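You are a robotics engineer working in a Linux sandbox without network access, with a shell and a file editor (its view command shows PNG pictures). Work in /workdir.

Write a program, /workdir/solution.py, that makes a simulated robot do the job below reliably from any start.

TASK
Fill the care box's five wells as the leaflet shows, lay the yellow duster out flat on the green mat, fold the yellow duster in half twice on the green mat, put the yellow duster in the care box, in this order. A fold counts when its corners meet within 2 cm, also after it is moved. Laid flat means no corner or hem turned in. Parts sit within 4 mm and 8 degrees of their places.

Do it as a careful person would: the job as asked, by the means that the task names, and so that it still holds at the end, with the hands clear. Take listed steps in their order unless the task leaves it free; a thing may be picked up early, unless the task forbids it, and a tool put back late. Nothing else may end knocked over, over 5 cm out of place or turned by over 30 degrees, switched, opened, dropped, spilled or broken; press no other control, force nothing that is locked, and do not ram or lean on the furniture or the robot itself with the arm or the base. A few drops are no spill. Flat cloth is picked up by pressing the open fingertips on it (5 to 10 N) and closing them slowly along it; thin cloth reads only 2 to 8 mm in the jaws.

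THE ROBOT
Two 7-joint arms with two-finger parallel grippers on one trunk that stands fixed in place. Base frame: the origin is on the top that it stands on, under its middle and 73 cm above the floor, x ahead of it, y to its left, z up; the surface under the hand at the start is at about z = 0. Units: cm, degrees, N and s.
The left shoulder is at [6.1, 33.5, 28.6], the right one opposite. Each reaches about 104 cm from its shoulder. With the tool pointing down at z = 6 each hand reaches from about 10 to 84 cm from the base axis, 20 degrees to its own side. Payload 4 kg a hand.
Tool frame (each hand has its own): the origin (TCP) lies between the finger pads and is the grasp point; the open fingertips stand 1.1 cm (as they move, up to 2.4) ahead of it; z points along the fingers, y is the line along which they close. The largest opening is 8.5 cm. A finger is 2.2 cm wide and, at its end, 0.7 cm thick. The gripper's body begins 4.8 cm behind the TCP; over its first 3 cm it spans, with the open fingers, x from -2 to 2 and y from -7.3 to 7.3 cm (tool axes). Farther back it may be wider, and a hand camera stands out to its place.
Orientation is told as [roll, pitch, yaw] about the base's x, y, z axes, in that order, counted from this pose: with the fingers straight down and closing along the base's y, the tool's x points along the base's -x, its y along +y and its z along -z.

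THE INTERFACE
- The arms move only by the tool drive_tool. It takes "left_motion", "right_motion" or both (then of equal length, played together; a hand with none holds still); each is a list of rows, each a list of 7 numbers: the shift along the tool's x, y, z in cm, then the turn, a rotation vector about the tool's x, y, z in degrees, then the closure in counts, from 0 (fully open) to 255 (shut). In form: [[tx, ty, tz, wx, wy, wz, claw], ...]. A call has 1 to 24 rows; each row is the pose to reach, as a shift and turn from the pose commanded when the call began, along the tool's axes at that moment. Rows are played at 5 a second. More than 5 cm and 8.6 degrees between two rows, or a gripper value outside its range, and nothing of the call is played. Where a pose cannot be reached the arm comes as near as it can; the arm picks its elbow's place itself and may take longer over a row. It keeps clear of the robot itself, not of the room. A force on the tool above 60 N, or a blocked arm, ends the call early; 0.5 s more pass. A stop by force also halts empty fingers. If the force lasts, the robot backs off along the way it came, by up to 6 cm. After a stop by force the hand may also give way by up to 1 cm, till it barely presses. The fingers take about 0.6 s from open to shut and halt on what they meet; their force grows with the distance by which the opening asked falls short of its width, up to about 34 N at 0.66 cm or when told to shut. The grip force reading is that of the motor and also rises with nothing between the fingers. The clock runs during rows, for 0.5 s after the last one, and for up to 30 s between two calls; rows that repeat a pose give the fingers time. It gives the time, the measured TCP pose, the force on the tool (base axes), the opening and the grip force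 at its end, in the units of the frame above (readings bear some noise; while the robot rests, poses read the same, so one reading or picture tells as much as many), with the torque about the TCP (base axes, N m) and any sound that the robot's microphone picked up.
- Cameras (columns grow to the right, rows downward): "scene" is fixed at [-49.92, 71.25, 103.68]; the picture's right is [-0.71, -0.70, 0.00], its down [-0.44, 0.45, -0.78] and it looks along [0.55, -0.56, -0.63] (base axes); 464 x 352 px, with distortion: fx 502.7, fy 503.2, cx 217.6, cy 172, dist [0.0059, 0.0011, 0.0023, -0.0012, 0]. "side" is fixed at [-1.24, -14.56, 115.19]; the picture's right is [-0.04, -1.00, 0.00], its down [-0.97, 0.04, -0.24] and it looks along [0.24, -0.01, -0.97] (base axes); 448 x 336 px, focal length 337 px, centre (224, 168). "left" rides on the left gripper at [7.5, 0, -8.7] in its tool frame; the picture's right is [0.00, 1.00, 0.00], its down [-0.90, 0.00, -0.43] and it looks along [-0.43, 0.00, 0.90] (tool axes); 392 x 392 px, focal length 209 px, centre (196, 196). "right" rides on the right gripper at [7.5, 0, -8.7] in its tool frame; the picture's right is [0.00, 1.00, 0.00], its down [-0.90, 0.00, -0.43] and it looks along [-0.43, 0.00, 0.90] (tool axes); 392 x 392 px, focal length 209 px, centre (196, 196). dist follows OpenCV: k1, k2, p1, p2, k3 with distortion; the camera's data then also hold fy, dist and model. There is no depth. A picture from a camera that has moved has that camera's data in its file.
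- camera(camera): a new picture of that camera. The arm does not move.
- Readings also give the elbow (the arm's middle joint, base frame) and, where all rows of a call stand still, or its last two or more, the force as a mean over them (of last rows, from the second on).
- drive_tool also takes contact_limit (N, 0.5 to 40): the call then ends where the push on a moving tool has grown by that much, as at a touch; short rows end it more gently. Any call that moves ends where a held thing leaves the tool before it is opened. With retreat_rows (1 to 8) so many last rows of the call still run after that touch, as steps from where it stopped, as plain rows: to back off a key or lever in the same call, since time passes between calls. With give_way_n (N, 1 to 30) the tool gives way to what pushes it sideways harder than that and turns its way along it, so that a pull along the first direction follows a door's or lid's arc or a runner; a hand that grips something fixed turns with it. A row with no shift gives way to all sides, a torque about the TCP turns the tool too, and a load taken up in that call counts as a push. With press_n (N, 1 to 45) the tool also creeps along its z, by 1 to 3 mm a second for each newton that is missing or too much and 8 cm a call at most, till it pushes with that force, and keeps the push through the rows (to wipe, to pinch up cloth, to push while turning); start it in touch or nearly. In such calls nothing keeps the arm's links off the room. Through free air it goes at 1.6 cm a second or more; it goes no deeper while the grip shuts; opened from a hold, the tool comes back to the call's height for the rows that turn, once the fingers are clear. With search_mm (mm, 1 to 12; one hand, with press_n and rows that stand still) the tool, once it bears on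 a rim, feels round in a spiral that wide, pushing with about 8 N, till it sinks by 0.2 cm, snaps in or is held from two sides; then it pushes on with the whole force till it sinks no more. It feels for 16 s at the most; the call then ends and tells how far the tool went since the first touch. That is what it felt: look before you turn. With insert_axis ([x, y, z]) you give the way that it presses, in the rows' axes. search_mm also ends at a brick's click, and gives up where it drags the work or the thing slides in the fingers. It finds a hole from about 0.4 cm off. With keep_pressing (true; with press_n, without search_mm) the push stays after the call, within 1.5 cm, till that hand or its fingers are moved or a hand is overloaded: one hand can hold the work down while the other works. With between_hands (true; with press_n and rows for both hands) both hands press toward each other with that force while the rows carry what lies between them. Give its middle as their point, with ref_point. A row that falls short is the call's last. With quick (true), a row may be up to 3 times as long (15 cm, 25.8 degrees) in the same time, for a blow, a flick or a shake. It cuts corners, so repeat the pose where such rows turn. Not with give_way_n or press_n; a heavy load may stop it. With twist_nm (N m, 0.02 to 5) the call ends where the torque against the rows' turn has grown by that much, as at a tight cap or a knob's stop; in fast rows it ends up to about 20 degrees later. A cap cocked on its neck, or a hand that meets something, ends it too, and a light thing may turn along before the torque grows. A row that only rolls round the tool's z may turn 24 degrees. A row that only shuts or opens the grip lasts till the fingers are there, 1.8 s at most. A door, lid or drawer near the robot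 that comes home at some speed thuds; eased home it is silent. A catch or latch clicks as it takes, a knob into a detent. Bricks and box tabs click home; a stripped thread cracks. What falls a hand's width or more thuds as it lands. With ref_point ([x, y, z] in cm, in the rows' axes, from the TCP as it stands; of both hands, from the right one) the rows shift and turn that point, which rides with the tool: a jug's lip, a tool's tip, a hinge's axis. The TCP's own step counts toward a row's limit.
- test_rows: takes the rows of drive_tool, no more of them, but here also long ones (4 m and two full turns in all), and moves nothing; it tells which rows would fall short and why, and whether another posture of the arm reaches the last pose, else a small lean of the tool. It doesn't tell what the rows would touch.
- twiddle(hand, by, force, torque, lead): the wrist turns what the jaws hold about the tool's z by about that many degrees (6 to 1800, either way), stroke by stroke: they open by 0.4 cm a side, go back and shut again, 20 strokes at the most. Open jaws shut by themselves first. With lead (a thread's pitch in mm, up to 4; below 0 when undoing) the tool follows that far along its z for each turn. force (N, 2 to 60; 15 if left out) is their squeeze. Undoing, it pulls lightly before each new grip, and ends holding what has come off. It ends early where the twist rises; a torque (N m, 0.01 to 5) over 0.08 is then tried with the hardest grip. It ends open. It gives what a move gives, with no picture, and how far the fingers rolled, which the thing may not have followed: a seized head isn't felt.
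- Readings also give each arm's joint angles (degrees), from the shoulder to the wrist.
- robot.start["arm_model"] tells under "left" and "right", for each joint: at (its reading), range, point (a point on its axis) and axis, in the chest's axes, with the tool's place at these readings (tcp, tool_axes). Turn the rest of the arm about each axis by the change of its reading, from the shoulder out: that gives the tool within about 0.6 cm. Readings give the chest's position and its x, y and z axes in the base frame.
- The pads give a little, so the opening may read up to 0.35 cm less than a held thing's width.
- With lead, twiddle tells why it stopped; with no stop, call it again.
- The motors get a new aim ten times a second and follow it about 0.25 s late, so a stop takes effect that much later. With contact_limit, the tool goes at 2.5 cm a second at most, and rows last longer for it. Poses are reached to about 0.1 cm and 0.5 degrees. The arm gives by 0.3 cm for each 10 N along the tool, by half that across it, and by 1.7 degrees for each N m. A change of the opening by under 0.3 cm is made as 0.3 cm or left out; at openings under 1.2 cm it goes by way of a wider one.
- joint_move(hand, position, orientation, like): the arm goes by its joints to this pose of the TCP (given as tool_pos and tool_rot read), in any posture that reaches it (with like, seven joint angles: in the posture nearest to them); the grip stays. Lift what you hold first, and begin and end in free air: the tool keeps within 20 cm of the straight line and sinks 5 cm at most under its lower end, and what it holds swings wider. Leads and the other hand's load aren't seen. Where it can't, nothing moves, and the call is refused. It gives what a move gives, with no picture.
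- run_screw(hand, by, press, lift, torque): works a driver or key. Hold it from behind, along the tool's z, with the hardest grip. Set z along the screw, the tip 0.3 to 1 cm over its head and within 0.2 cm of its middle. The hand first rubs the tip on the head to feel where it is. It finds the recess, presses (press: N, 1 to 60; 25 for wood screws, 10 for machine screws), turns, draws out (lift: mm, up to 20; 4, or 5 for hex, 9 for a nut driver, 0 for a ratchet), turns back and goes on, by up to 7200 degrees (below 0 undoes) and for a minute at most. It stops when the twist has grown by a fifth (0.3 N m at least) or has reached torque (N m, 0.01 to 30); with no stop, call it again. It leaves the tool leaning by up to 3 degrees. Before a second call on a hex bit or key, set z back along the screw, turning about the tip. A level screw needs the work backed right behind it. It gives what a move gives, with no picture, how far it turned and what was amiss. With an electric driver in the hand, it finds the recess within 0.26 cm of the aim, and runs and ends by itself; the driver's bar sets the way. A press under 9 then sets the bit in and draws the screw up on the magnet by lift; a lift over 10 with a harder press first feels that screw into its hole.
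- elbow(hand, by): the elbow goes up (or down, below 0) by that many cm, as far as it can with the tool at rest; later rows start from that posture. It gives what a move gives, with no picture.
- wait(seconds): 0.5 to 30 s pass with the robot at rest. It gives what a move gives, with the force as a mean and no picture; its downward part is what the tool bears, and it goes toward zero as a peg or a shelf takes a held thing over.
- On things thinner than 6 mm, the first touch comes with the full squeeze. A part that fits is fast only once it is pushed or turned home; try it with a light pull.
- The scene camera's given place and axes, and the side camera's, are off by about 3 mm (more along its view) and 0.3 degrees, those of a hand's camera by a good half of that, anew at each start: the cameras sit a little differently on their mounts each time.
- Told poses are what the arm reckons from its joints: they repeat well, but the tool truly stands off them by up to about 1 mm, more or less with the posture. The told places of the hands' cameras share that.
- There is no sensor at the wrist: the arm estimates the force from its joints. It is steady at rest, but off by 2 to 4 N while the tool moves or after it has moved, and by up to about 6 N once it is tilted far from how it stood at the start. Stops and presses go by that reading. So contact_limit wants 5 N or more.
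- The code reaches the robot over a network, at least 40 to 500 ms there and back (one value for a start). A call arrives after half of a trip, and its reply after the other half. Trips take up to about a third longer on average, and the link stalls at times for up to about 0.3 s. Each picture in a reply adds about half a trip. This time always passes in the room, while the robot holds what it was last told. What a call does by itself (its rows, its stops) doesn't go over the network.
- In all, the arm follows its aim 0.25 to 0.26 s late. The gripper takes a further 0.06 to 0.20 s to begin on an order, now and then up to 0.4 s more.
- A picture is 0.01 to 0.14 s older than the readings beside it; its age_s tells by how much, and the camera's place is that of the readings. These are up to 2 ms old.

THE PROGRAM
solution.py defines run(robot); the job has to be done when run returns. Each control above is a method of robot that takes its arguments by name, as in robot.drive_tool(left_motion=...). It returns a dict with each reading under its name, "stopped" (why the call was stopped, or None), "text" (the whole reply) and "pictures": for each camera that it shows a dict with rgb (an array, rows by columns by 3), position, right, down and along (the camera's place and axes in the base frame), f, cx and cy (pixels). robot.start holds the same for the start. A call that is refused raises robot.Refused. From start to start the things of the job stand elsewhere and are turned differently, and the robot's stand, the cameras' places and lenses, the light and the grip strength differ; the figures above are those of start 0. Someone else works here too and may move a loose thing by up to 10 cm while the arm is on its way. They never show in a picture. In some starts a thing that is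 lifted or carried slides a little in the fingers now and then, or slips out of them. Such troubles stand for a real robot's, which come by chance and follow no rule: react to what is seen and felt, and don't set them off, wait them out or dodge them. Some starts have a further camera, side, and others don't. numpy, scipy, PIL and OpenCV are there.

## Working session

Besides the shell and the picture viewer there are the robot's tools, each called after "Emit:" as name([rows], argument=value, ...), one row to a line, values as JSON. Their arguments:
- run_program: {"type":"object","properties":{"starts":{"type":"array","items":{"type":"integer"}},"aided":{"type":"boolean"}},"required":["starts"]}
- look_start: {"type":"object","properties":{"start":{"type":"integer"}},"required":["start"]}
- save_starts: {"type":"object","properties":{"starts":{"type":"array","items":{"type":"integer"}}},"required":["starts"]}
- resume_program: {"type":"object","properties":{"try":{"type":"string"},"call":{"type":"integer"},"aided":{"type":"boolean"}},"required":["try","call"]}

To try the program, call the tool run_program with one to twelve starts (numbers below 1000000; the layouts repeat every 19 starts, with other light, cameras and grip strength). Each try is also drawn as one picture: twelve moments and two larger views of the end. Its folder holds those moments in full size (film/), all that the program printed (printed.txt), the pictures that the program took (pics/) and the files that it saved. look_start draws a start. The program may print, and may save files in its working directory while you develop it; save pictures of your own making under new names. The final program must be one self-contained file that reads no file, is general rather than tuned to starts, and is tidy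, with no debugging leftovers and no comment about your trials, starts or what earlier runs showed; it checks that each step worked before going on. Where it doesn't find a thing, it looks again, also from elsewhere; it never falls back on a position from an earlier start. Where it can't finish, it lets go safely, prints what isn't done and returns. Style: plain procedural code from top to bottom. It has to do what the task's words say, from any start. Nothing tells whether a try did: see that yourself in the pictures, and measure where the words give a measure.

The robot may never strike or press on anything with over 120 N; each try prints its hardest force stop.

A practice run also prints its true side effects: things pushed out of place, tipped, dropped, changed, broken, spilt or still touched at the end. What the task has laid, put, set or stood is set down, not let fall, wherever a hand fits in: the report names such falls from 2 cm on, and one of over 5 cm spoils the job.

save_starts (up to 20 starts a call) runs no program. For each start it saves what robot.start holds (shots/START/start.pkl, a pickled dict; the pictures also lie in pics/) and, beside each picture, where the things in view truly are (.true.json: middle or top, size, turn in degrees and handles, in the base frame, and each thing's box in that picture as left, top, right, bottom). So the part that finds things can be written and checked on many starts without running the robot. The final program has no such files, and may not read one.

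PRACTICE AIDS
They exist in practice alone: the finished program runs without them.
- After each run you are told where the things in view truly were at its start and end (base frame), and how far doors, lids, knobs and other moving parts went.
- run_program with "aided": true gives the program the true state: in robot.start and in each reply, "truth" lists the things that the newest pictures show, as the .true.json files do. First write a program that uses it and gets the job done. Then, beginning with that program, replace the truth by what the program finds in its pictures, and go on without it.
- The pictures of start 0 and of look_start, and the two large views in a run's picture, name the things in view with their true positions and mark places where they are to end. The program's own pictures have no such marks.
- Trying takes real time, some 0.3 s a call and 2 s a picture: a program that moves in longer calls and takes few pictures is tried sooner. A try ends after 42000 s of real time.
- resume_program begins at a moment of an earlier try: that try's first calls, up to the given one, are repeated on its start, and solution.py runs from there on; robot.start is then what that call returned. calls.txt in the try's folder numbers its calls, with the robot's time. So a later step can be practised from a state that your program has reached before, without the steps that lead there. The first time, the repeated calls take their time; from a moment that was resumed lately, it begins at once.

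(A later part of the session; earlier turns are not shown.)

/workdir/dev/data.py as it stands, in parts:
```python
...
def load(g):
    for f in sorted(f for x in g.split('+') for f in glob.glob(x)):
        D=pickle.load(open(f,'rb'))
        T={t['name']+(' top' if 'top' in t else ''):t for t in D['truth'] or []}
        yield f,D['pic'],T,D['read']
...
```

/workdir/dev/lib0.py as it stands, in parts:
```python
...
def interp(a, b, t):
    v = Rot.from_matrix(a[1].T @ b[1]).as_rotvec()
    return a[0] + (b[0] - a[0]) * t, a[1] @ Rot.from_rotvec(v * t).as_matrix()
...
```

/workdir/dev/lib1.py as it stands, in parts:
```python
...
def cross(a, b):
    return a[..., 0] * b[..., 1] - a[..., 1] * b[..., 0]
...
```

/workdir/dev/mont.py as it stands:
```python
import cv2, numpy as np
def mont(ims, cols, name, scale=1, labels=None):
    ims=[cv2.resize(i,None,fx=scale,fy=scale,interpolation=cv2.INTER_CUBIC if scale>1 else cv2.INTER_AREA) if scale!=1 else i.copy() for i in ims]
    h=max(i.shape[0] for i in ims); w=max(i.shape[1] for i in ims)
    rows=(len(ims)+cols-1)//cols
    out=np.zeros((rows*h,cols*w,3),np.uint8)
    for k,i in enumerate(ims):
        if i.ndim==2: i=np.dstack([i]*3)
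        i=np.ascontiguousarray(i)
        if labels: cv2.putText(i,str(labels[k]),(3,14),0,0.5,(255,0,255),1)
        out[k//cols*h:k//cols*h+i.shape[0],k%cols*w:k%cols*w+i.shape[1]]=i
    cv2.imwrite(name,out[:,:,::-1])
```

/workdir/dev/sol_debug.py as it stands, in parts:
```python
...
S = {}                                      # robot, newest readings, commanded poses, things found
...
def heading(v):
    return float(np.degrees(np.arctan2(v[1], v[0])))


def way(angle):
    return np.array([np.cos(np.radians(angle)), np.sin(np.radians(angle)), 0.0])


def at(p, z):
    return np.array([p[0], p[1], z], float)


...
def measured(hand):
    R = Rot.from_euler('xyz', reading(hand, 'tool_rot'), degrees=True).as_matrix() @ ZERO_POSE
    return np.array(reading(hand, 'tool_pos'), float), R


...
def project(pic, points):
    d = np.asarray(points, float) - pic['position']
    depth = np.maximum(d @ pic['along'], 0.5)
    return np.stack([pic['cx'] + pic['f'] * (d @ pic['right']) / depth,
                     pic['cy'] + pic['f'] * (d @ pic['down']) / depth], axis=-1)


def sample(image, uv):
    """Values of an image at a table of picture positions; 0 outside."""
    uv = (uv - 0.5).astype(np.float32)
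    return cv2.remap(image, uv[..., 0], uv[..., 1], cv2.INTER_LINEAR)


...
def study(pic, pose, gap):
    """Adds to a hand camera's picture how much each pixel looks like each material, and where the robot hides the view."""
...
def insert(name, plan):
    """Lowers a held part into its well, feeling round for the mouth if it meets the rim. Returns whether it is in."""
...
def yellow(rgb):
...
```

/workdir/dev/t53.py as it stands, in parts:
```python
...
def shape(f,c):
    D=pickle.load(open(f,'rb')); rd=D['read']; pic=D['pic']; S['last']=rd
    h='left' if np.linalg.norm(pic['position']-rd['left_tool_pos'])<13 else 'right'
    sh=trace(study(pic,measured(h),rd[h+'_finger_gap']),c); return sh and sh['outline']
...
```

View /workdir/v/a.png

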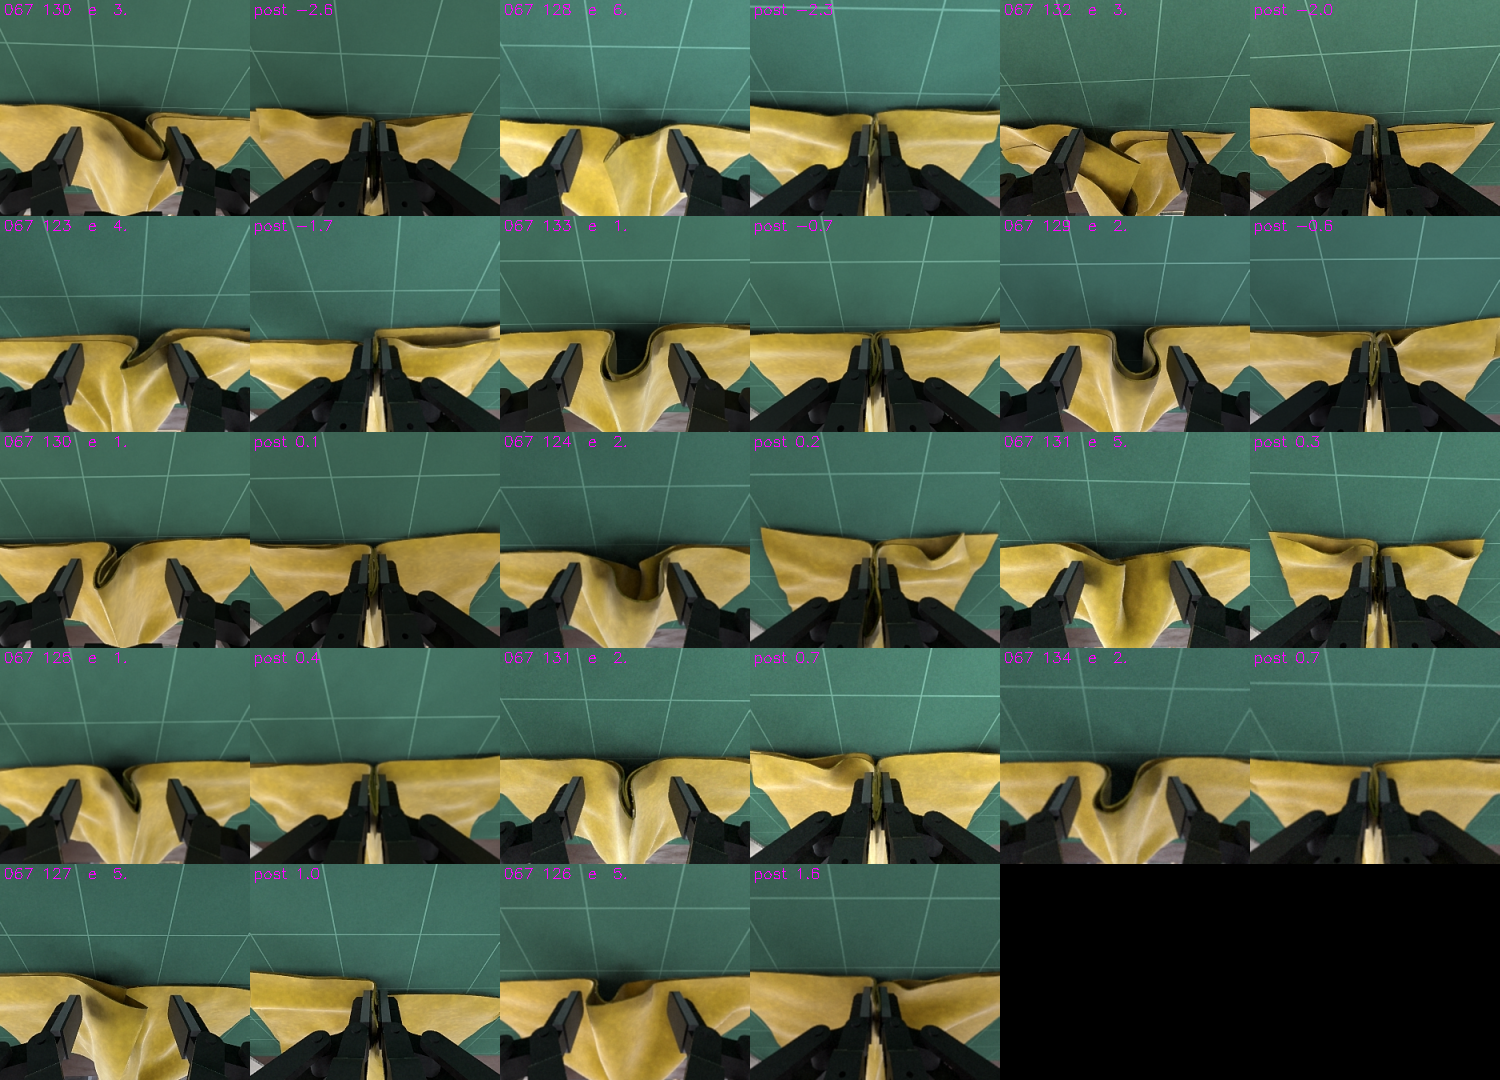

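```bash
cd /workdir; ls -la --time-style=full-iso s/x*.py | awk '{print $7,$9}' | sort | tail -8; ls bak; grep -n "claw(6\|claw(5\|claw(7\|claw(8" s/x1[0-5].py bak/*/fold.py | cut -c1-220; sed -n 1,184p s/x14.py | grep -n "def \|VAR\|var" | head -40
```

```text
12:44:23.739242928 s/x6.py
13:09:36.455178303 s/x5.py
13:55:25.457928618 s/x3.py
14:21:31.851957419 s/x8.py
14:31:43.267114507 s/x7.py
15:18:52.906846939 s/x9.py
21:01:14.443906853 s/x10.py
23:00:06.240924030 s/x11.py
s_044
s_045
s_045b
s_046
s_047
s_050
s_051
s_056
s_066
s_067
s_068
s/x11.py:37:        move({'right': [(*poses['right'], claw(6.5))]}, hold=1)
bak/s_044/fold.py:74:        move({'right': [(*at_tips(at(right, 5), axes), claw(6.5))]}, hold=1)
bak/s_045/fold.py:74:        move({'right': [(*at_tips(at(right, 5), axes), claw(6.5))]}, hold=1)
bak/s_045b/fold.py:54:    move({'right': [(*at_tips(at(place, 5), axes), claw(6.5))]}, hold=1)
bak/s_046/fold.py:65:        move({'right': [(*poses['right'], claw(6.5))]}, hold=1)
bak/s_047/fold.py:65:        move({'right': [(*poses['right'], claw(6.5))]}, hold=1)
bak/s_050/fold.py:65:        move({'right': [(*poses['right'], claw(6.5))]}, hold=1)
bak/s_056/fold.py:56:        move({'right': [(start, R, claw(6.5))]}, step=1.5, hold=1)
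bak/s_056/fold.py:63:        play({'right': [(start, R, claw(6.5))] * 3})
bak/s_056/fold.py:85:        move({'right': [(*poses['right'], claw(6.5))]}, hold=1)
bak/s_066/fold.py:60:            stay(['right'], [claw(6.5)] * 3)
bak/s_066/fold.py:85:        move({'right': [(*poses['right'], claw(6.5))]}, hold=1)
bak/s_067/fold.py:97:        move({'right': [(*poses['right'], claw(6.5))]}, hold=1)
bak/s_068/fold.py:86:        move({'right': [(*poses['right'], claw(6.5))]}, hold=1)
3:def layers(tag):
13:def du(tag=''):
17:def open_side(pic, place, yaw):
25:def trial(outline, slide=1.5, bite=4.4, force=7, rub=4, lean=-20, into=0.45, inset=1.25, asides=(0.8, 0.4), fold=True):
58:def run(robot):
69:def wide(outline, bites=(5, 8), force=7, lean=-12, into=2.0, inset=1.25, asides=(0.6, 0.4), rows=10, hands=HANDS, least=0.36):
97:def ahead(gap):
101:def tip_of(hand):
106:def squeeze(goals, force, rows, wait=3):
112:def open_at(tip, R, gap):
117:def tall(outline, lbite=7, force=6, lean=-12, into=2.0, inset=1.25, asides=(0.6, 0.4), lift=5, stops=(3, 3), height=0.75, draw=0):
146:def hem_at(pic, place, yaw, offsets=(-5, -4, -3, 3, 4, 5)):
154:def hemgrip(outline, lbite=5, force=6, lean=-28, into=2.0, inset=1.25, asides=(0.6, 0.3), lift=6.5, stop=3.2, height=0.7, draw=1.0, overlap=1.3):
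```

```bash
cd /workdir; python3 - <<'E'
import sys,glob,pickle,numpy as np,cv2
sys.path.insert(0,'dev')
from mont import mont
ims=[];L=[]
for st in (133,129,125,134,128,123,127,126,124,131):
    dd='runs/067_start%d'%st
    fs=sorted(glob.glob(dd+'/p*.pkl'),key=lambda f:int(f.split('/p')[-1].split('_')[0]))
    k=[k for k,f in enumerate(fs) if f.endswith('ridge_l.pkl')][-1]
    for j in (k-2,k,k+1):
        d=pickle.load(open(fs[j],'rb')); ims.append(d['pic']['rgb']); L.append('%d %s'%(st,fs[j].split('_',2)[-1][:-4]))
mont(ims,6,'v/a.png',0.75,labels=L)
E
```

```text
(no output)
```

View /workdir/v/a.png

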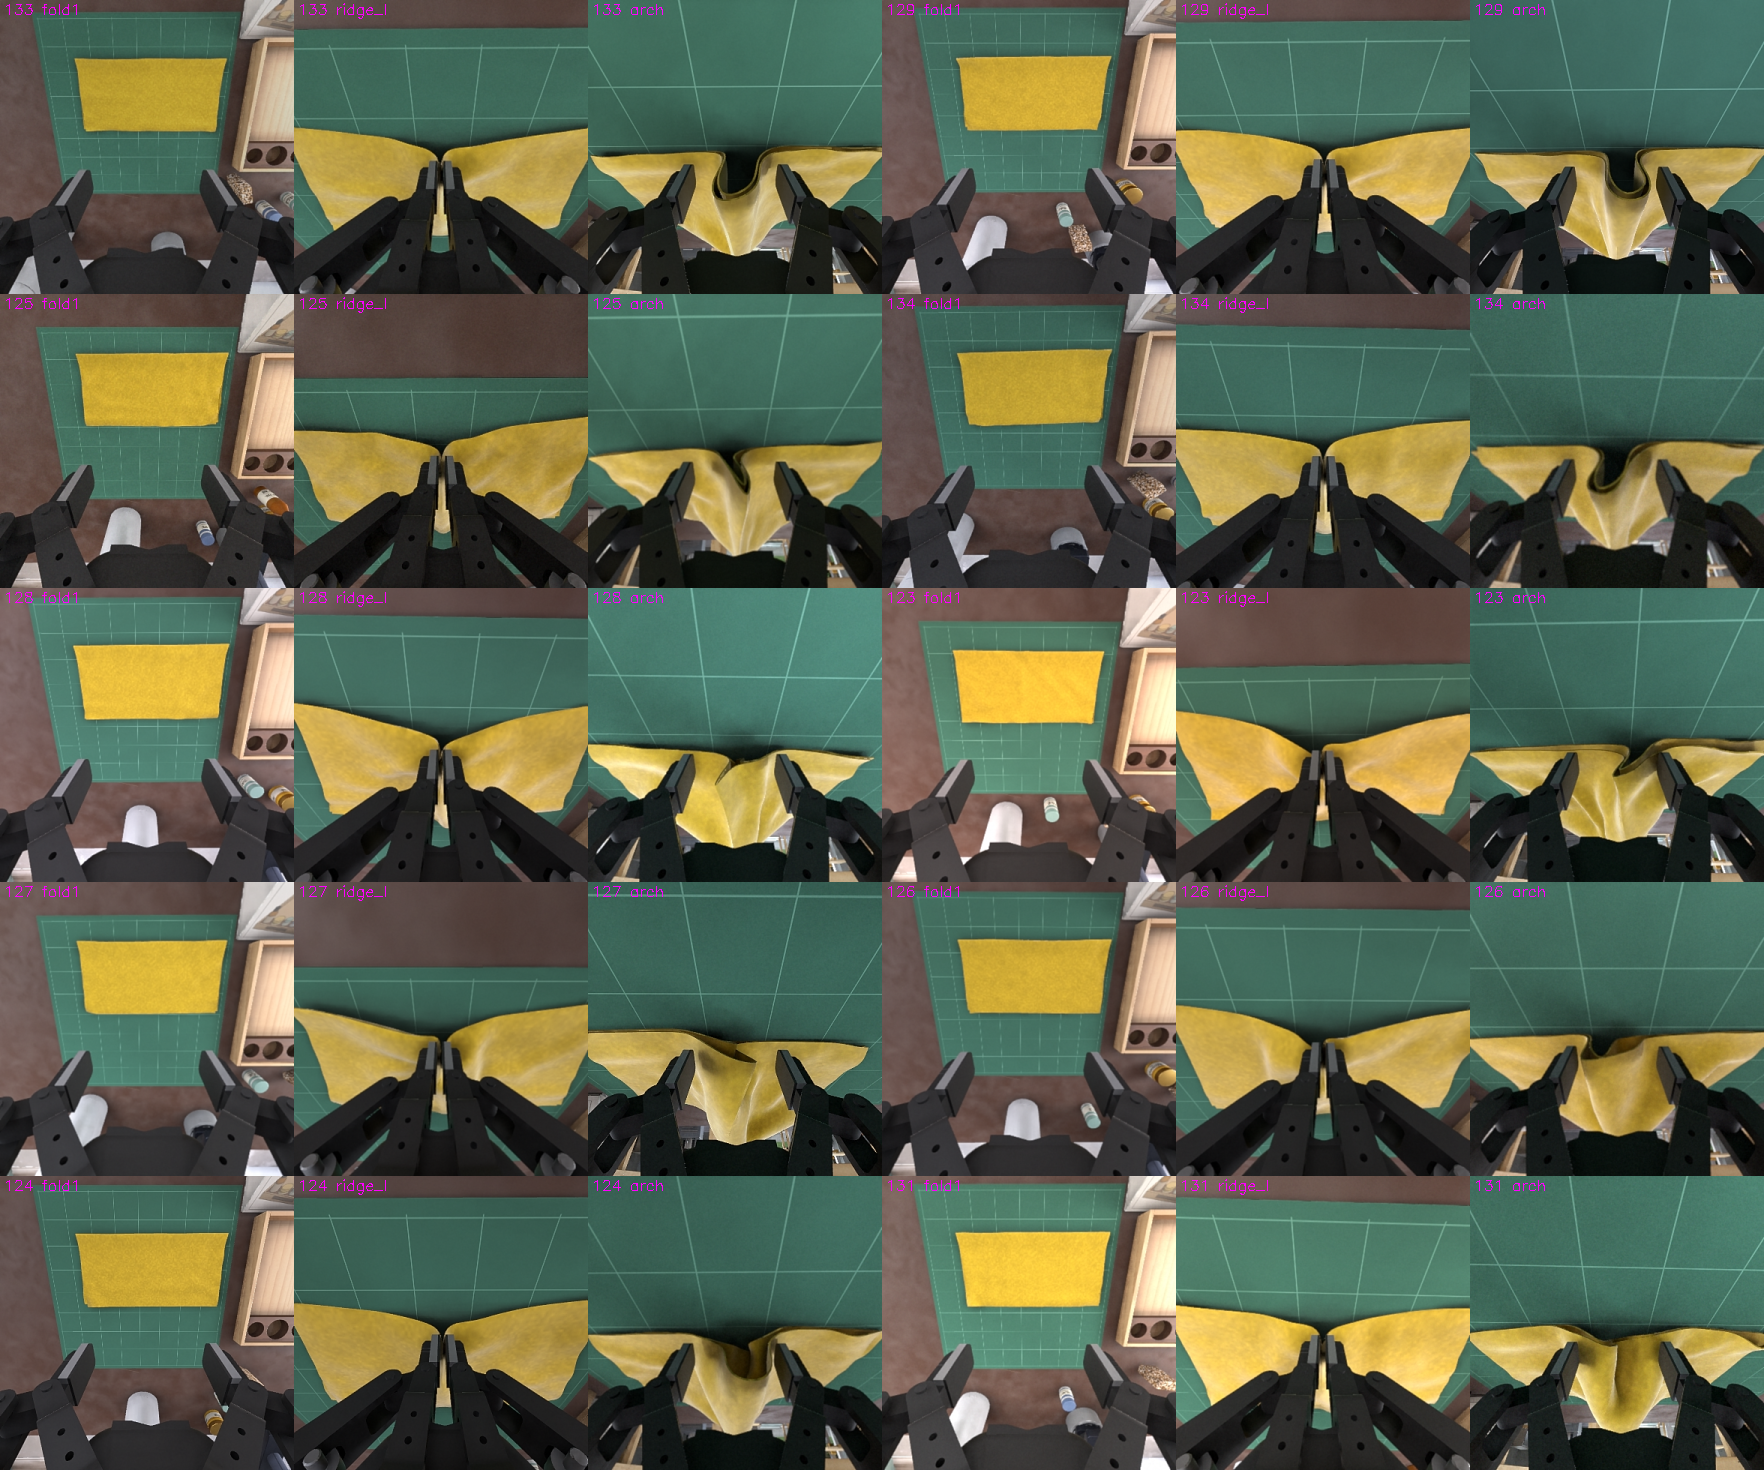

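```bash
cd /workdir; sed -n 95,184p s/x14.py; sed -n 45,80p bak/s_056/fold.py
```

```text
def ahead(gap):
    return np.sqrt(5.7 ** 2 - (gap / 2 - 0.6) ** 2) - 3.3


def tip_of(hand):
    p, R = measured(hand)
    return p + TIP * R[:, 2]


def squeeze(goals, force, rows, wait=3):
    starts = {h: reading(h, 'finger_gap') for h in goals}
    play({h: [(S['aim'][h][0] - (ahead(g) - ahead(starts[h])) * S['aim'][h][1][:, 2], S['aim'][h][1], claw(g) if g else SHUT)
              for g in [starts[h]] * wait + list(np.linspace(starts[h], goal, rows + 1)[1:]) + [goal]] for h, goal in goals.items()}, press_n=force)


def open_at(tip, R, gap):
    p, R = at_tips(tip, R)
    return p + (TIP - ahead(gap)) * R[:, 2], R, claw(gap)


def tall(outline, lbite=7, force=6, lean=-12, into=2.0, inset=1.25, asides=(0.6, 0.4), lift=5, stops=(3, 3), height=0.75, draw=0):
    far_left, near_left, near_right, far_right = corners(outline)
    far, near = (far_left + far_right) / 2, (near_left + near_right) / 2
    yaw = heading(far - near)
    back = way(yaw)
    left, right = far + asides[0] * way(yaw + 90) - inset * back, near + asides[1] * way(yaw + 90) + into * back
    axes = {'left': downward(yaw, -9), 'right': downward(yaw + 180, lean)}
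    poses = {'left': open_at(at(left, 0.45), axes['left'], lbite)[:2], 'right': open_at(at(right, 0.45), axes['right'], 8.2)[:2]}
    assert reach_down(dict(crease_plan(left, right, yaw), poses=poses), 8.2)
    play({h: [(*S['aim'][h], claw(g))] * 2 for h, g in zip(HANDS, (lbite, 8.2))})
    layers('before')
    squeeze({'left': 0, 'right': stops[0]}, force, 8)
    layers('first'); picture('right', 'first'); log('GAPS', [reading(h, 'finger_gap') for h in HANDS])
    if len(stops) > 1:
        play({'left': [(*at_tips(at(left + f * draw * back, z), downward(yaw, -9 - 8 * f)), SHUT) for z, f in zip(np.linspace(0.7, lift, 6), np.linspace(0, 1, 6))],
              'right': [open_at(at(right, z), axes['right'], g) for z, g in ((1, stops[0]), (1.3, stops[0]), (1.3, 5), (1.3, 7), (1.2, 8.2), (0.8, 8.2), (0.8, 8.2), (0.8, 8.2))]})
        left = left + draw * back
        layers('lifted'); picture('right', 'arch'); log('GAPS', [reading(h, 'finger_gap') for h in HANDS])
        squeeze({'right': stops[1]}, force, 6)
        layers('second'); picture('right', 'second')
    play({'right': [(*at_tips(at(right, height), axes['right']), c) for c in (claw(stops[-1]), claw(stops[-1]), claw(2), claw(1.3), SHUT, SHUT)]})
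    log('GAPS', [reading(h, 'finger_gap') for h in HANDS]); picture('right', 'ridge_r')
    if 0.34 < reading('right', 'finger_gap') < 0.9:
        lay_crease(crease_plan(left, right, yaw), 90)
        log('GAPS', [reading(h, 'finger_gap') for h in HANDS]); picture('right', 'laid_r')
        release(HANDS, 4)
        layers('free'); picture('right', 'free')


def hem_at(pic, place, yaw, offsets=(-5, -4, -3, 3, 4, 5)):
    steps = np.arange(-4, 5, 0.05)
    places = at(place, 0.3) + steps[:, None, None] * way(yaw) + np.array(offsets)[:, None] * way(yaw + 90)
    cloth = sample(yellow(pic['rgb'].astype(np.float32)) * pic['open'], project(pic, places)) > 0.5
    log('EDGE', steps[cloth.argmax(axis=0)])
    return place + np.median(steps[cloth.argmax(axis=0)[cloth.any(axis=0)]] if cloth.any() else 0) * way(yaw)


def hemgrip(outline, lbite=5, force=6, lean=-28, into=2.0, inset=1.25, asides=(0.6, 0.3), lift=6.5, stop=3.2, height=0.7, draw=1.0, overlap=1.3):
    far_left, near_left, near_right, far_right = corners(outline)
    far, near = (far_left + far_right) / 2, (near_left + near_right) / 2
    yaw = heading(far - near)
    back = way(yaw)
    near = near + asides[1] * way(yaw + 90)
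    left, right = far + asides[0] * way(yaw + 90) - inset * back, near + into * back
    axes = {'left': downward(yaw, -9), 'right': downward(yaw + 180, lean)}
    poses = {'left': open_at(at(left, 0.45), axes['left'], lbite)[:2], 'right': open_at(at(right, 0.45), axes['right'], 8.2)[:2]}
    assert reach_down(dict(crease_plan(left, right, yaw), poses=poses), 8.2)
    play({h: [(*S['aim'][h], claw(g))] * 2 for h, g in zip(HANDS, (lbite, 8.2))})
    layers('before')
    squeeze({'left': 0, 'right': stop}, force, 8)
    layers('first'); picture('right', 'first'); log('GAPS', [reading(h, 'finger_gap') for h in HANDS])
    play({'left': [(*at_tips(at(left + f * draw * back, z), downward(yaw, -9 - 8 * f)), SHUT) for z, f in zip(np.linspace(0.7, lift, 7), np.linspace(0, 1, 7))] + [(*at_tips(at(left + draw * back, lift), downward(yaw, -17)), SHUT)] * 2,
          'right': [(*at_tips(at(right, z), axes['right']), claw(stop)) for z in (0.8, 1.1, 1.1)]})
    left = left + draw * back
    layers('lifted'); hem = hem_at(picture('right', 'arch'), near, yaw); log('GAPS', [reading(h, 'finger_gap') for h in HANDS])
    right = hem + (overlap - 1.1 * np.cos(np.radians(lean))) * back
    move({'right': [at_tips(at(right, height), axes['right'])]}, step=0.7, hold=2)
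    picture('right', 'poised')
    stay(['right'], [claw(2.4), claw(1.7), claw(1.3), SHUT, SHUT])
    log('GAPS', [reading(h, 'finger_gap') for h in HANDS]); picture('right', 'ridge_r')
    if 0.2 < reading('right', 'finger_gap') < 0.9:
        plan = crease_plan(left, right, yaw)
        layers('ridge'); swing(plan['grips'], plan['lift'], step=3.2, hold=1)
        layers('hang'); picture('right', 'hang')
        lay(plan['grips'], plan['lay'], plan['slant']); layers('laid')
        log('GAPS', [reading(h, 'finger_gap') for h in HANDS]); picture('right', 'laid_r')
        release(HANDS, 4)
        layers('free'); picture('right', 'free')
    return np.where(cloth.any(axis=0), steps[cloth.argmax(axis=0)], 6).reshape(2, 4).min(axis=1).min()


def take_arch(back):
    """Shuts the right hand on both layers of the arch. Returns how far it had to advance for that, or None.

    It goes deeper where it finds one layer alone, and comes from one side where the crown props the jaws.
    """
    (p, R), ahead, aside = S['aim']['right'], float(np.clip(hem_ahead(back) + 1.9, -1, 3.8)), 0
    for _ in range(3):
        start = p + ahead * back
        move({'right': [(start, R, claw(6.5))]}, step=1.5, hold=1)
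        play({'right': [(start + f * aside * R[:, 1], R, c)
                        for f, c in zip((0, 0.5, 1, 1, 1), (claw(4), claw(2.5), claw(1.3), SHUT, SHUT))]})
        gap = reading('right', 'finger_gap')
        log('GAPS', [reading(h, 'finger_gap') for h in HANDS], 'ahead %.1f' % ahead); picture('right', 'ridge_r')  #D
        if 0.38 < gap < 0.75:
            return ahead
        play({'right': [(start, R, claw(6.5))] * 3})
        if gap < 0.5:
            ahead = min(ahead + 0.8, 4)
        else:
            aside = -1.5 if aside > 0 else 1.5
    return None


def fold_again(outline):
    """Folds the strip in half.

    The left hand pinches the crease and draws it up and back. That raises both layers of the open side in an arch
    between the open fingers of the right hand, which takes it by its faces.
    """
    far_left, near_left, near_right, far_right = corners(outline)
    far, near = (far_left + far_right) / 2, (near_left + near_right) / 2
    yaw = heading(far - near)
    back, aside, axes = way(yaw), way(yaw + 90), downward(yaw + 180, -20)
```

```bash
cd /workdir; cat > dev/t82.py <<'E'
import sys,glob,re,pickle,numpy as np,cv2
sys.path.insert(0,'.'); sys.path.insert(0,'dev')
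import sol_debug as s
from mont import mont
np.set_printoptions(precision=1,suppress=True,linewidth=220,sign=' ',floatmode='fixed')
def corners(d): return np.array([t for t in d['truth'] if t['name']=='yellow duster'][0]['own_corners'])
def edge(d,ys,z=0.5):
    s.S['last']=d['read']; p,R=s.measured('left'); pic=s.study(d['pic'],(p,R),d['read']['left_finger_gap'])
    tip=p+s.TIP*R[:,2]; back=s.way(s.heading(R[:,0])); aside=np.cross(s.UP,back)
    steps=np.arange(-3,8,0.05)
    uv=s.project(pic,s.at(tip,z)+steps[:,None,None]*back+np.array(ys)[:,None]*aside); c=s.sample(s.yellow(pic['rgb'].astype(np.float32))*pic['open'],uv)>0.5
    return np.array([steps[np.flatnonzero(col)[-1]] if col.any() else np.nan for col in c.T]),tip,back,aside
rows=[]
for dd in sorted(d for p in sys.argv[1].split('+') for d in glob.glob('runs/'+p+'*')):
  fs=sorted(glob.glob(dd+'/p*.pkl'),key=lambda f:int(f.split('/p')[-1].split('_')[0]))
  for k,f in enumerate(fs):
    if not f.endswith('ridge_l.pkl') or not fs[k-1].endswith('down_l.pkl'): continue
    j=next((j for j in range(k,len(fs)) if fs[j].endswith(('laid_r.pkl','fold2.pkl'))),None)
    if j is None or not fs[j].endswith('laid_r.pkl'): continue
    L=lambda i:pickle.load(open(fs[i],'rb'))
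    d0,d1,d2=L(k-1),L(k),L(k+1)
    if not d0['truth']: continue
    C=corners(L(j+1)); e=max(np.linalg.norm(u-v) for u in C for v in C)
    e0,tip,back,aside=edge(d0,[-1,0,1]); e1,*_=edge(d1,[-10,-3,3,10])
    y0,y1,y2=(np.sort((corners(d)-tip)@aside) for d in (d0,d1,d2))
    w=lambda y:(y[2]+y[3]-y[0]-y[1])/2
    rows.append((w(y0)-w(y1),'%-8s e %4.1f inset %.2f V %s  hem excess %.1f -> %.1f  centre %.1f %.1f %.1f gap %.2f F %.1f z %.2f'%(dd[5:].replace('_start',' '),e,e0.mean(),e1,w(y0)-w(y1),w(y0)-w(y2),y0.mean(),y1.mean(),y2.mean(),d1['read']['left_finger_gap'],d0['read']['left_wrist_force'][2],d1['read']['left_tool_pos'][2])))
for r in sorted(rows): print(r[1])
E
python3 dev/t82.py 05+06
```

```text
066 121  e  3.8 inset 0.60 V [ 2.1  0.2  1.0  2.9]  hem excess 0.2 -> 5.6  centre -0.6 -0.1 0.2 gap 0.32 F -0.3 z 4.87
067 126  e  5.3 inset 0.62 V [ 2.6  0.4  0.8  3.0]  hem excess 0.3 -> 4.4  centre -0.7 -0.3 0.1 gap 0.41 F 1.2 z 5.00
067 123  e  4.1 inset 0.77 V [ 2.9  0.4  0.4  3.0]  hem excess 0.4 -> 5.4  centre -0.8 -0.4 -0.4 gap 0.31 F -0.1 z 5.01
067 131  e  2.3 inset 0.72 V [ 2.6  1.1  1.6  2.7]  hem excess 0.4 -> 7.3  centre -0.4 -0.1 0.1 gap 0.32 F 2.5 z 4.79
067 124  e  2.9 inset 1.17 V [ 3.0  1.4  1.7  2.7]  hem excess 0.5 -> 5.7  centre -0.4 -0.2 -0.2 gap 0.44 F -0.2 z 4.88
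067 131  e  5.9 inset 0.57 V [ 2.5  1.2  1.2  2.6]  hem excess 0.5 -> 4.6  centre -0.4 -0.2 0.0 gap 0.44 F 1.9 z 4.93
066 115  e  1.5 inset 1.08 V [ 2.9  1.5  1.6  2.7]  hem excess 0.5 -> 6.5  centre -0.6 -0.2 -0.2 gap 0.52 F -1.4 z 5.01
067 127  e  5.7 inset 0.88 V [ 3.1  1.5  0.4  2.7]  hem excess 0.6 -> 5.9  centre -0.9 -1.1 -1.2 gap 0.44 F 1.9 z 4.95
066 107  e  1.8 inset 0.28 V [ 2.1  0.6  1.7  3.0]  hem excess 0.6 -> 7.3  centre -0.5 -0.0 0.2 gap 0.53 F -0.1 z 4.90
067 133  e  1.5 inset 0.88 V [ 2.7  1.2  1.6  2.8]  hem excess 0.6 -> 7.1  centre -0.6 -0.2 -0.1 gap 0.45 F -0.6 z 4.83
067 130  e  1.9 inset 0.92 V [ 3.0  1.5  1.1  2.2]  hem excess 0.7 -> 7.7  centre -0.8 -0.5 -0.4 gap 0.56 F 0.8 z 4.90
067 130  e  3.5 inset 0.88 V [ 2.1  1.0  1.7  3.6]  hem excess 0.7 -> 6.4  centre -0.5 -0.8 -1.0 gap 0.32 F 1.0 z 4.89
056 113  e  1.3 inset 0.77 V [ 3.1  1.5  1.0  1.6]  hem excess 0.7 -> 6.1  centre -0.5 -0.2 -0.2 gap 0.47 F -0.1 z 4.99
067 134  e  2.6 inset 0.48 V [ 2.9  1.7  1.2  2.2]  hem excess 0.7 -> 6.7  centre -0.5 -0.2 -0.1 gap 0.43 F 2.4 z 4.90
066 119  e  6.4 inset 0.48 V [ 2.6  1.0  1.2  2.7]  hem excess 0.7 -> 6.9  centre -0.6 -0.2 -0.1 gap 0.47 F -0.2 z 4.98
066 108  e  3.9 inset 0.78 V [ 2.2  1.0  1.4  3.1]  hem excess 0.7 -> 7.7  centre -0.7 -1.0 -0.8 gap 0.32 F -0.6 z 4.92
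067 129  e  2.1 inset 0.70 V [ 2.6  1.1  1.6  2.7]  hem excess 0.8 -> 7.3  centre -0.2 0.1 0.1 gap 0.35 F -0.1 z 4.95
056 116  e  3.7 inset 0.72 V [ 2.4  1.3  0.9  2.2]  hem excess 0.8 -> 6.6  centre -1.0 -0.6 -0.6 gap 0.47 F -1.0 z 4.97
067 125  e  1.9 inset 0.88 V [ 3.2  1.5  1.2  2.1]  hem excess 0.8 -> 6.8  centre -0.6 -0.2 -0.3 gap 0.47 F -0.3 z 4.94
056 109  e  1.6 inset 0.80 V [ 2.5  1.2  1.8  3.0]  hem excess 0.9 -> 6.7  centre -0.2 -0.1 0.0 gap 0.35 F -0.1 z 4.94
056 110  e  1.0 inset 0.88 V [ 4.4  2.0  3.0  5.2]  hem excess 1.1 -> 6.4  centre -0.6 -0.2 -0.3 gap 0.37 F 1.5 z 4.88
067 128  e  6.4 inset 0.55 V [ 3.4  1.1  1.6  3.8]  hem excess 1.2 -> 6.4  centre -0.6 -0.6 -0.4 gap 0.36 F -0.3 z 5.02
066 114  e  7.1 inset 0.93 V [ 4.2  2.5  2.6  4.7]  hem excess 1.2 -> 5.7  centre -0.7 -1.0 -0.8 gap 0.32 F 2.0 z 4.81
061 116  e  1.6 inset 0.80 V [ 3.0  1.6  1.0  2.6]  hem excess 1.5 -> 8.2  centre -0.8 -0.7 -0.8 gap 0.33 F 1.2 z 5.03
066 120  e  6.4 inset 0.68 V [ 4.8  1.1  1.8  4.2]  hem excess 1.6 -> 5.9  centre -0.7 -0.6 -0.4 gap 0.32 F 0.6 z 4.98
067 132  e  3.9 inset 1.17 V [ 4.9  2.4  3.1  2.7]  hem excess 2.4 -> 8.8  centre -0.7 -1.2 -1.8 gap 0.48 F 0.7 z 4.93
056 107  e  6.4 inset 0.18 V [ 2.1  2.8  1.7  5.4]  hem excess 2.6 -> 5.6  centre -0.3 0.1 -0.3 gap 0.28 F 2.0 z 4.86
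056 108  e  2.3 inset 1.03 V [-1.9  4.9  4.5 -3.0]  hem excess 6.2 -> 10.3  centre -1.0 -1.5 -1.1 gap 0.32 F -2.5 z 4.91
```

```bash
mkdir -p /workdir/dev/sim; cd /workdir/dev/sim; cat > strip.py <<'E'
"""My own rough model of the folded strip: which path of the pinching hand raises one upright loop at the hem?"""
import numpy as np, cv2
H=1.3; NU,NV=13,25; DT=6e-4; G=981.
def make(n,seed=0):
    r=np.random.default_rng(seed)
    return dict(lg=r.uniform(1.1,1.9,n),mu=r.uniform(.6,1.1,n),shear=10**r.uniform(-2,-.3,n),rows=r.integers(1,3,n),
                skew=r.uniform(-.15,.15,n),noise=r.normal(size=(NU,NV,n)))
def simulate(P,keys,guide=None,shots=None):
    """keys: rows (t, draw, z, tilt) after the pinch; guide: rows (t, x, z, gap)."""
    n=len(P['lg']); f32=np.float32
    X=np.zeros((3,NU,NV,n),f32); X[0]=(-H*np.arange(NU))[:,None,None]; X[1]=(H*(np.arange(NV)-12))[None,:,None]; X[2]=0.02*np.abs(P['noise'])
    V=np.zeros_like(X); ks=f32(6e5); kd=(ks*P['shear']).astype(f32); kb=(P['lg']**3*G/H**4).astype(f32); mu=P['mu'].astype(f32)
    mass=np.ones((NU,NV,1),f32); 
    two=(P['rows']==2); keys=np.array(keys,float); TP=0.8; held=None; out=[]
    X[2,:2,11:14]+=np.array([.1,.2,.1],f32)[None,:,None]
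    def spring(F,a,b,k,L):
        d=X[b]-X[a]; l=np.sqrt((d*d).sum(0)); d*=k*(1-L/l); F[a]+=d; F[b]-=d
    s=np.s_
    steps=int((TP+keys[-1,0])/DT); shots=[int((TP+t)/DT)-1 for t in (shots or [keys[-1,0]])]
    for it in range(steps):
        t=it*DT; F=np.zeros_like(X); F[2]-=G
        spring(F,s[:,:-1],s[:,1:],ks,H); spring(F,s[:,:,:-1],s[:,:,1:],ks,H)
        spring(F,s[:,:-1,:-1],s[:,1:,1:],kd,f32(H*2**.5)); spring(F,s[:,:-1,1:],s[:,1:,:-1],kd,f32(H*2**.5))
        c=(X[:,2:]-2*X[:,1:-1]+X[:,:-2])*kb; F[:,2:]-=c; F[:,:-2]-=c; F[:,1:-1]+=2*c
        c=(X[:,:,2:]-2*X[:,:,1:-1]+X[:,:,:-2])*kb; F[:,:,2:]-=c; F[:,:,:-2]-=c; F[:,:,1:-1]+=2*c
        c=(X[:,1:,1:]-X[:,:-1,1:]-X[:,1:,:-1]+X[:,:-1,:-1])*(2*kb); F[:,1:,1:]-=c; F[:,:-1,:-1]-=c; F[:,:-1,1:]+=c; F[:,1:,:-1]+=c
        # the two halves keep off each other
        for j in range(1,7):
            d=X[:,:,12+j]-X[:,:,12-j]; pen=np.maximum(0.45-d[1],0)*(np.abs(d[2])<1.0)*2e5; F[1,:,12+j]+=pen; F[1,:,12-j]-=pen
        if guide is not None and t>=TP:
            g=np.array(guide,float); gx,gz,gap=(np.interp(t-TP,g[:,0],g[:,k]) for k in (1,2,3))
            ay=np.abs(X[1]-0.25); px=1.6-np.abs(X[0]-gx-0.36*(X[2]-gz)*-1); pi=ay-(gap/2-0.25); po=gap/2+1.2+0.3*(X[2]-gz)-ay; pz=X[2]-(gz-0.6)
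            m=np.minimum(np.minimum(px,pi),np.minimum(po,pz)); ins=m>0; k=2e5*np.minimum(m,.3)*ins; sg=np.sign(X[1]-0.25)
            F[2]-=k*(pz==m); F[1]+=k*sg*((po==m)*1.-(pi==m))
        V+=F*f32(DT)
        if it%2==0:
            d=(V[:,1:]-V[:,:-1])*f32(.04); V[:,1:]-=d; V[:,:-1]+=d
            d=(V[:,:,1:]-V[:,:,:-1])*f32(.04); V[:,:,1:]-=d; V[:,:,:-1]+=d; V*=f32(1-6*DT)
        jn=np.maximum(-(V[2]+X[2]/f32(DT)),0); V[2]+=jn
        vt=np.sqrt(V[0]**2+V[1]**2)+1e-6; V[:2]*=np.maximum(1-mu*jn/vt,0)
        X+=V*f32(DT)
        if t<TP:
            w=np.interp(t,[0,TP*.9],[2*H,.25])
            for i,on in ((0,np.ones(n,bool)),(1,two)):
                for j,sg in ((10,-1),(14,1)):
                    X[0,i,j,on]=(-H*i+sg*P['skew']*t/TP)[on]; X[1,i,j,on]=sg*w; X[2,i,j,on]=0; V[:,i,j,on]=0
            X[1,:2,11:14]=np.clip(X[1,:2,11:14],-w,w)
        else:
            if held is None:
                held=X[:,:2,10:15].copy(); on=np.ones((2,5,n),bool); on[1]=two; on[1,1:4]=two
            dr,z,ti=(np.interp(t-TP,keys[:,0],keys[:,k]) for k in (1,2,3)); c_,s_=np.cos(np.radians(ti)),np.sin(np.radians(ti))
            T=np.stack([c_*held[0]+s_*held[2]+dr,held[1],-s_*held[0]+c_*held[2]+z]).astype(f32)
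            X[:,:2,10:15]=np.where(on,T,X[:,:2,10:15]); V[:,:2,10:15]*=~on
        if it in shots: out.append(X.copy())
    return out
def rate(X):
    hem=X[:,-2]; z=hem[2]; top=z.argmax(0); ex=31.2-(X[1,-1,-1]-X[1,-1,0])
    peaks=((z[1:-1]>z[:-2])&(z[1:-1]>=z[2:])&(z[1:-1]>.5)).sum(0); off=hem[1,12]-(hem[1,0]+hem[1,-1])/2
    return ex,z[12],peaks,off
def draw(rows,name,labels):
    n=rows[0].shape[-1]; W,Hh=150,110; im=np.full((Hh*len(rows),W*min(n,12),3),255,np.uint8)
    for r,X in enumerate(rows):
        for k in range(min(n,12)):
            for i,col in ((0,(220,200,200)),(4,(200,220,160)),(8,(120,190,120)),(12,(0,0,220))):
                p=np.stack([k*W+W/2+8*X[1,i,:,k].clip(-9,9),r*Hh+Hh-8-8*X[2,i,:,k]],1); cv2.polylines(im,[(p*16).astype(np.int32)],False,col,1,cv2.LINE_AA,4)
        cv2.putText(im,labels[r],(4,r*Hh+14),0,.45,(0,0,0),1,cv2.LINE_AA)
    cv2.imwrite(name,im)
E
cat > a1.py <<'E'
from strip import *
import time
from multiprocessing import Pool
np.set_printoptions(precision=1,suppress=True,linewidth=200)
P=make(24)
pre=[(0,0,0,0),(1,0,2,0),(1.5,0,2,0)]
guide=lambda t0,t1,dx,gap=6.5:[(0,-13.8,1.2,gap),(t0,-13.8,1.2,gap),(t1,-13.8+dx,1.2,gap)]
V={'now':(pre+[(2.1,0,5.5,8),(2.4,2.2,5.5,8),(3,2.2,5.5,8)],guide(1.5,2.4,2.7)),
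   'low draw 4':(pre+[(2.3,4,2,0),(3,4,2,0)],guide(1.5,2.3,2.7)),
   'flat draw 4':([(0,0,0,0),(.3,0,.4,0),(1.3,4,.4,0),(2,4,.4,0)],guide(.3,1.3,2.7)),
   'flat draw 3 then lift':([(0,0,0,0),(.3,0,.4,0),(1.1,3,.4,0),(2,4,4,8),(2.6,4,4,8)],guide(.3,2,3.5))}
def go(k): return simulate(P,*V[k])[0]
t=time.time()
with Pool(2) as p: R=p.map(go,list(V))
print(time.time()-t)
print('lg',P['lg'],'\nshear',P['shear']*100,'\nrows',P['rows'])
for k,X in zip(V,R):
    print(k); [print('  ',a) for a in rate(X)]
draw(R,'/workdir/v/a.png',list(V))
E
OMP_NUM_THREADS=1 python3 a1.py
```

```text
7.279787063598633
lg [1.6 1.3 1.1 1.1 1.8 1.8 1.6 1.7 1.5 1.8 1.8 1.1 1.8 1.1 1.7 1.2 1.8 1.5 1.3 1.4 1.1 1.2 1.6 1.6] 
shear [ 1.4 26.  21.8  2.6 30.9  1.3  3.7  1.8  5.8 22.6  2.5  1.2  4.9  2.2  1.4  9.7  3.2 13.9  2.2 40.   4.2  1.5 11.7 37.7] 
rows [1 1 1 2 1 1 1 1 2 2 1 2 2 2 1 1 2 2 1 1 1 2 1 2]
now
   [0.8 3.1 5.6 4.2 3.  0.9 2.8 0.9 4.5 3.2 1.1 3.2 3.7 3.9 0.9 3.  1.1 5.1 2.7 4.5 3.5 3.1 2.6 3.1]
   [ 0.   1.   2.2  0.4  0.4  0.   0.8  0.   0.2  0.3  0.   0.5  0.3  0.4 -0.   0.9  0.   1.2  0.   0.2  2.4  0.3  2.3  1.9]
   [1 2 2 2 1 0 1 1 1 1 1 1 1 2 0 2 2 1 1 1 1 2 1 2]
   [-0.  -1.4  2.3 -1.5  1.4 -0.   1.1  0.3 -2.3 -1.6  0.4 -1.2 -1.9 -1.4 -0.  -1.1 -0.2 -0.3  1.3 -2.3  0.3  0.  -0.1 -0.2]
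low draw 4
   [1.2 4.1 5.1 4.2 4.2 1.3 3.7 0.8 5.2 4.4 1.3 2.9 4.3 3.8 1.3 4.  1.2 5.6 3.2 5.1 3.6 2.8 3.2 4.3]
   [ 0.   1.   1.2  2.3  0.2  0.   0.7  0.   0.   0.4  0.   1.3  0.6  1.  -0.   1.   0.   0.2  0.   0.   2.4  1.3  2.3  1. ]
   [0 2 1 1 1 0 1 0 1 1 1 1 1 1 0 2 1 1 0 1 1 1 1 2]
   [ 0.  -1.8 -2.2  0.3  2.1  0.   1.5  0.1 -2.5 -2.1  0.4  0.  -1.9  0.8  0.  -1.7  0.4 -2.7  1.3 -2.5 -0.   0.  -0.1  1.9]
flat draw 4
   [1.2 3.7 5.1 3.5 2.9 1.3 3.6 0.7 5.1 4.3 0.9 2.2 4.2 3.  1.3 4.1 2.2 5.  2.8 4.7 3.5 2.  3.3 3.6]
   [ 0.   1.   1.   0.8  2.7  0.   0.7  0.   0.   2.7  0.   1.1  1.   1.  -0.   0.1  0.   1.1 -0.  -0.   2.4  1.   2.4  1.1]
   [0 2 1 1 1 0 1 0 1 1 1 1 1 1 0 2 1 1 1 1 1 1 1 2]
   [-0.  -1.6  2.3  0.9  0.1  0.   1.4  0.  -2.4  0.8  0.3  0.  -1.5  0.9  0.  -0.8  0.9 -0.4  1.1 -2.3 -0.1 -0.   0.4  1.6]
flat draw 3 then lift
   [1.  4.7 6.3 5.3 3.6 1.2 4.8 0.8 6.4 4.9 1.4 3.5 5.6 5.1 1.3 4.9 2.6 6.7 3.9 5.9 4.7 3.7 3.7 4.8]
   [ 0.   1.1  2.   1.7  2.5  0.   0.   0.   0.1  2.4  0.   1.8  0.2  1.7 -0.   1.   0.   0.4  0.   0.1  1.2  2.4  2.6  1. ]
   [1 1 2 1 1 0 1 1 1 1 1 1 1 1 0 1 1 1 1 1 1 1 1 1]
   [-0.  -2.2 -2.6  2.   0.1 -0.   2.2  0.2 -3.1 -1.5  0.6  0.6 -2.7  1.9  0.  -2.3  1.1 -3.2  1.7 -3.   2.   0.  -0.   2.3]
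```

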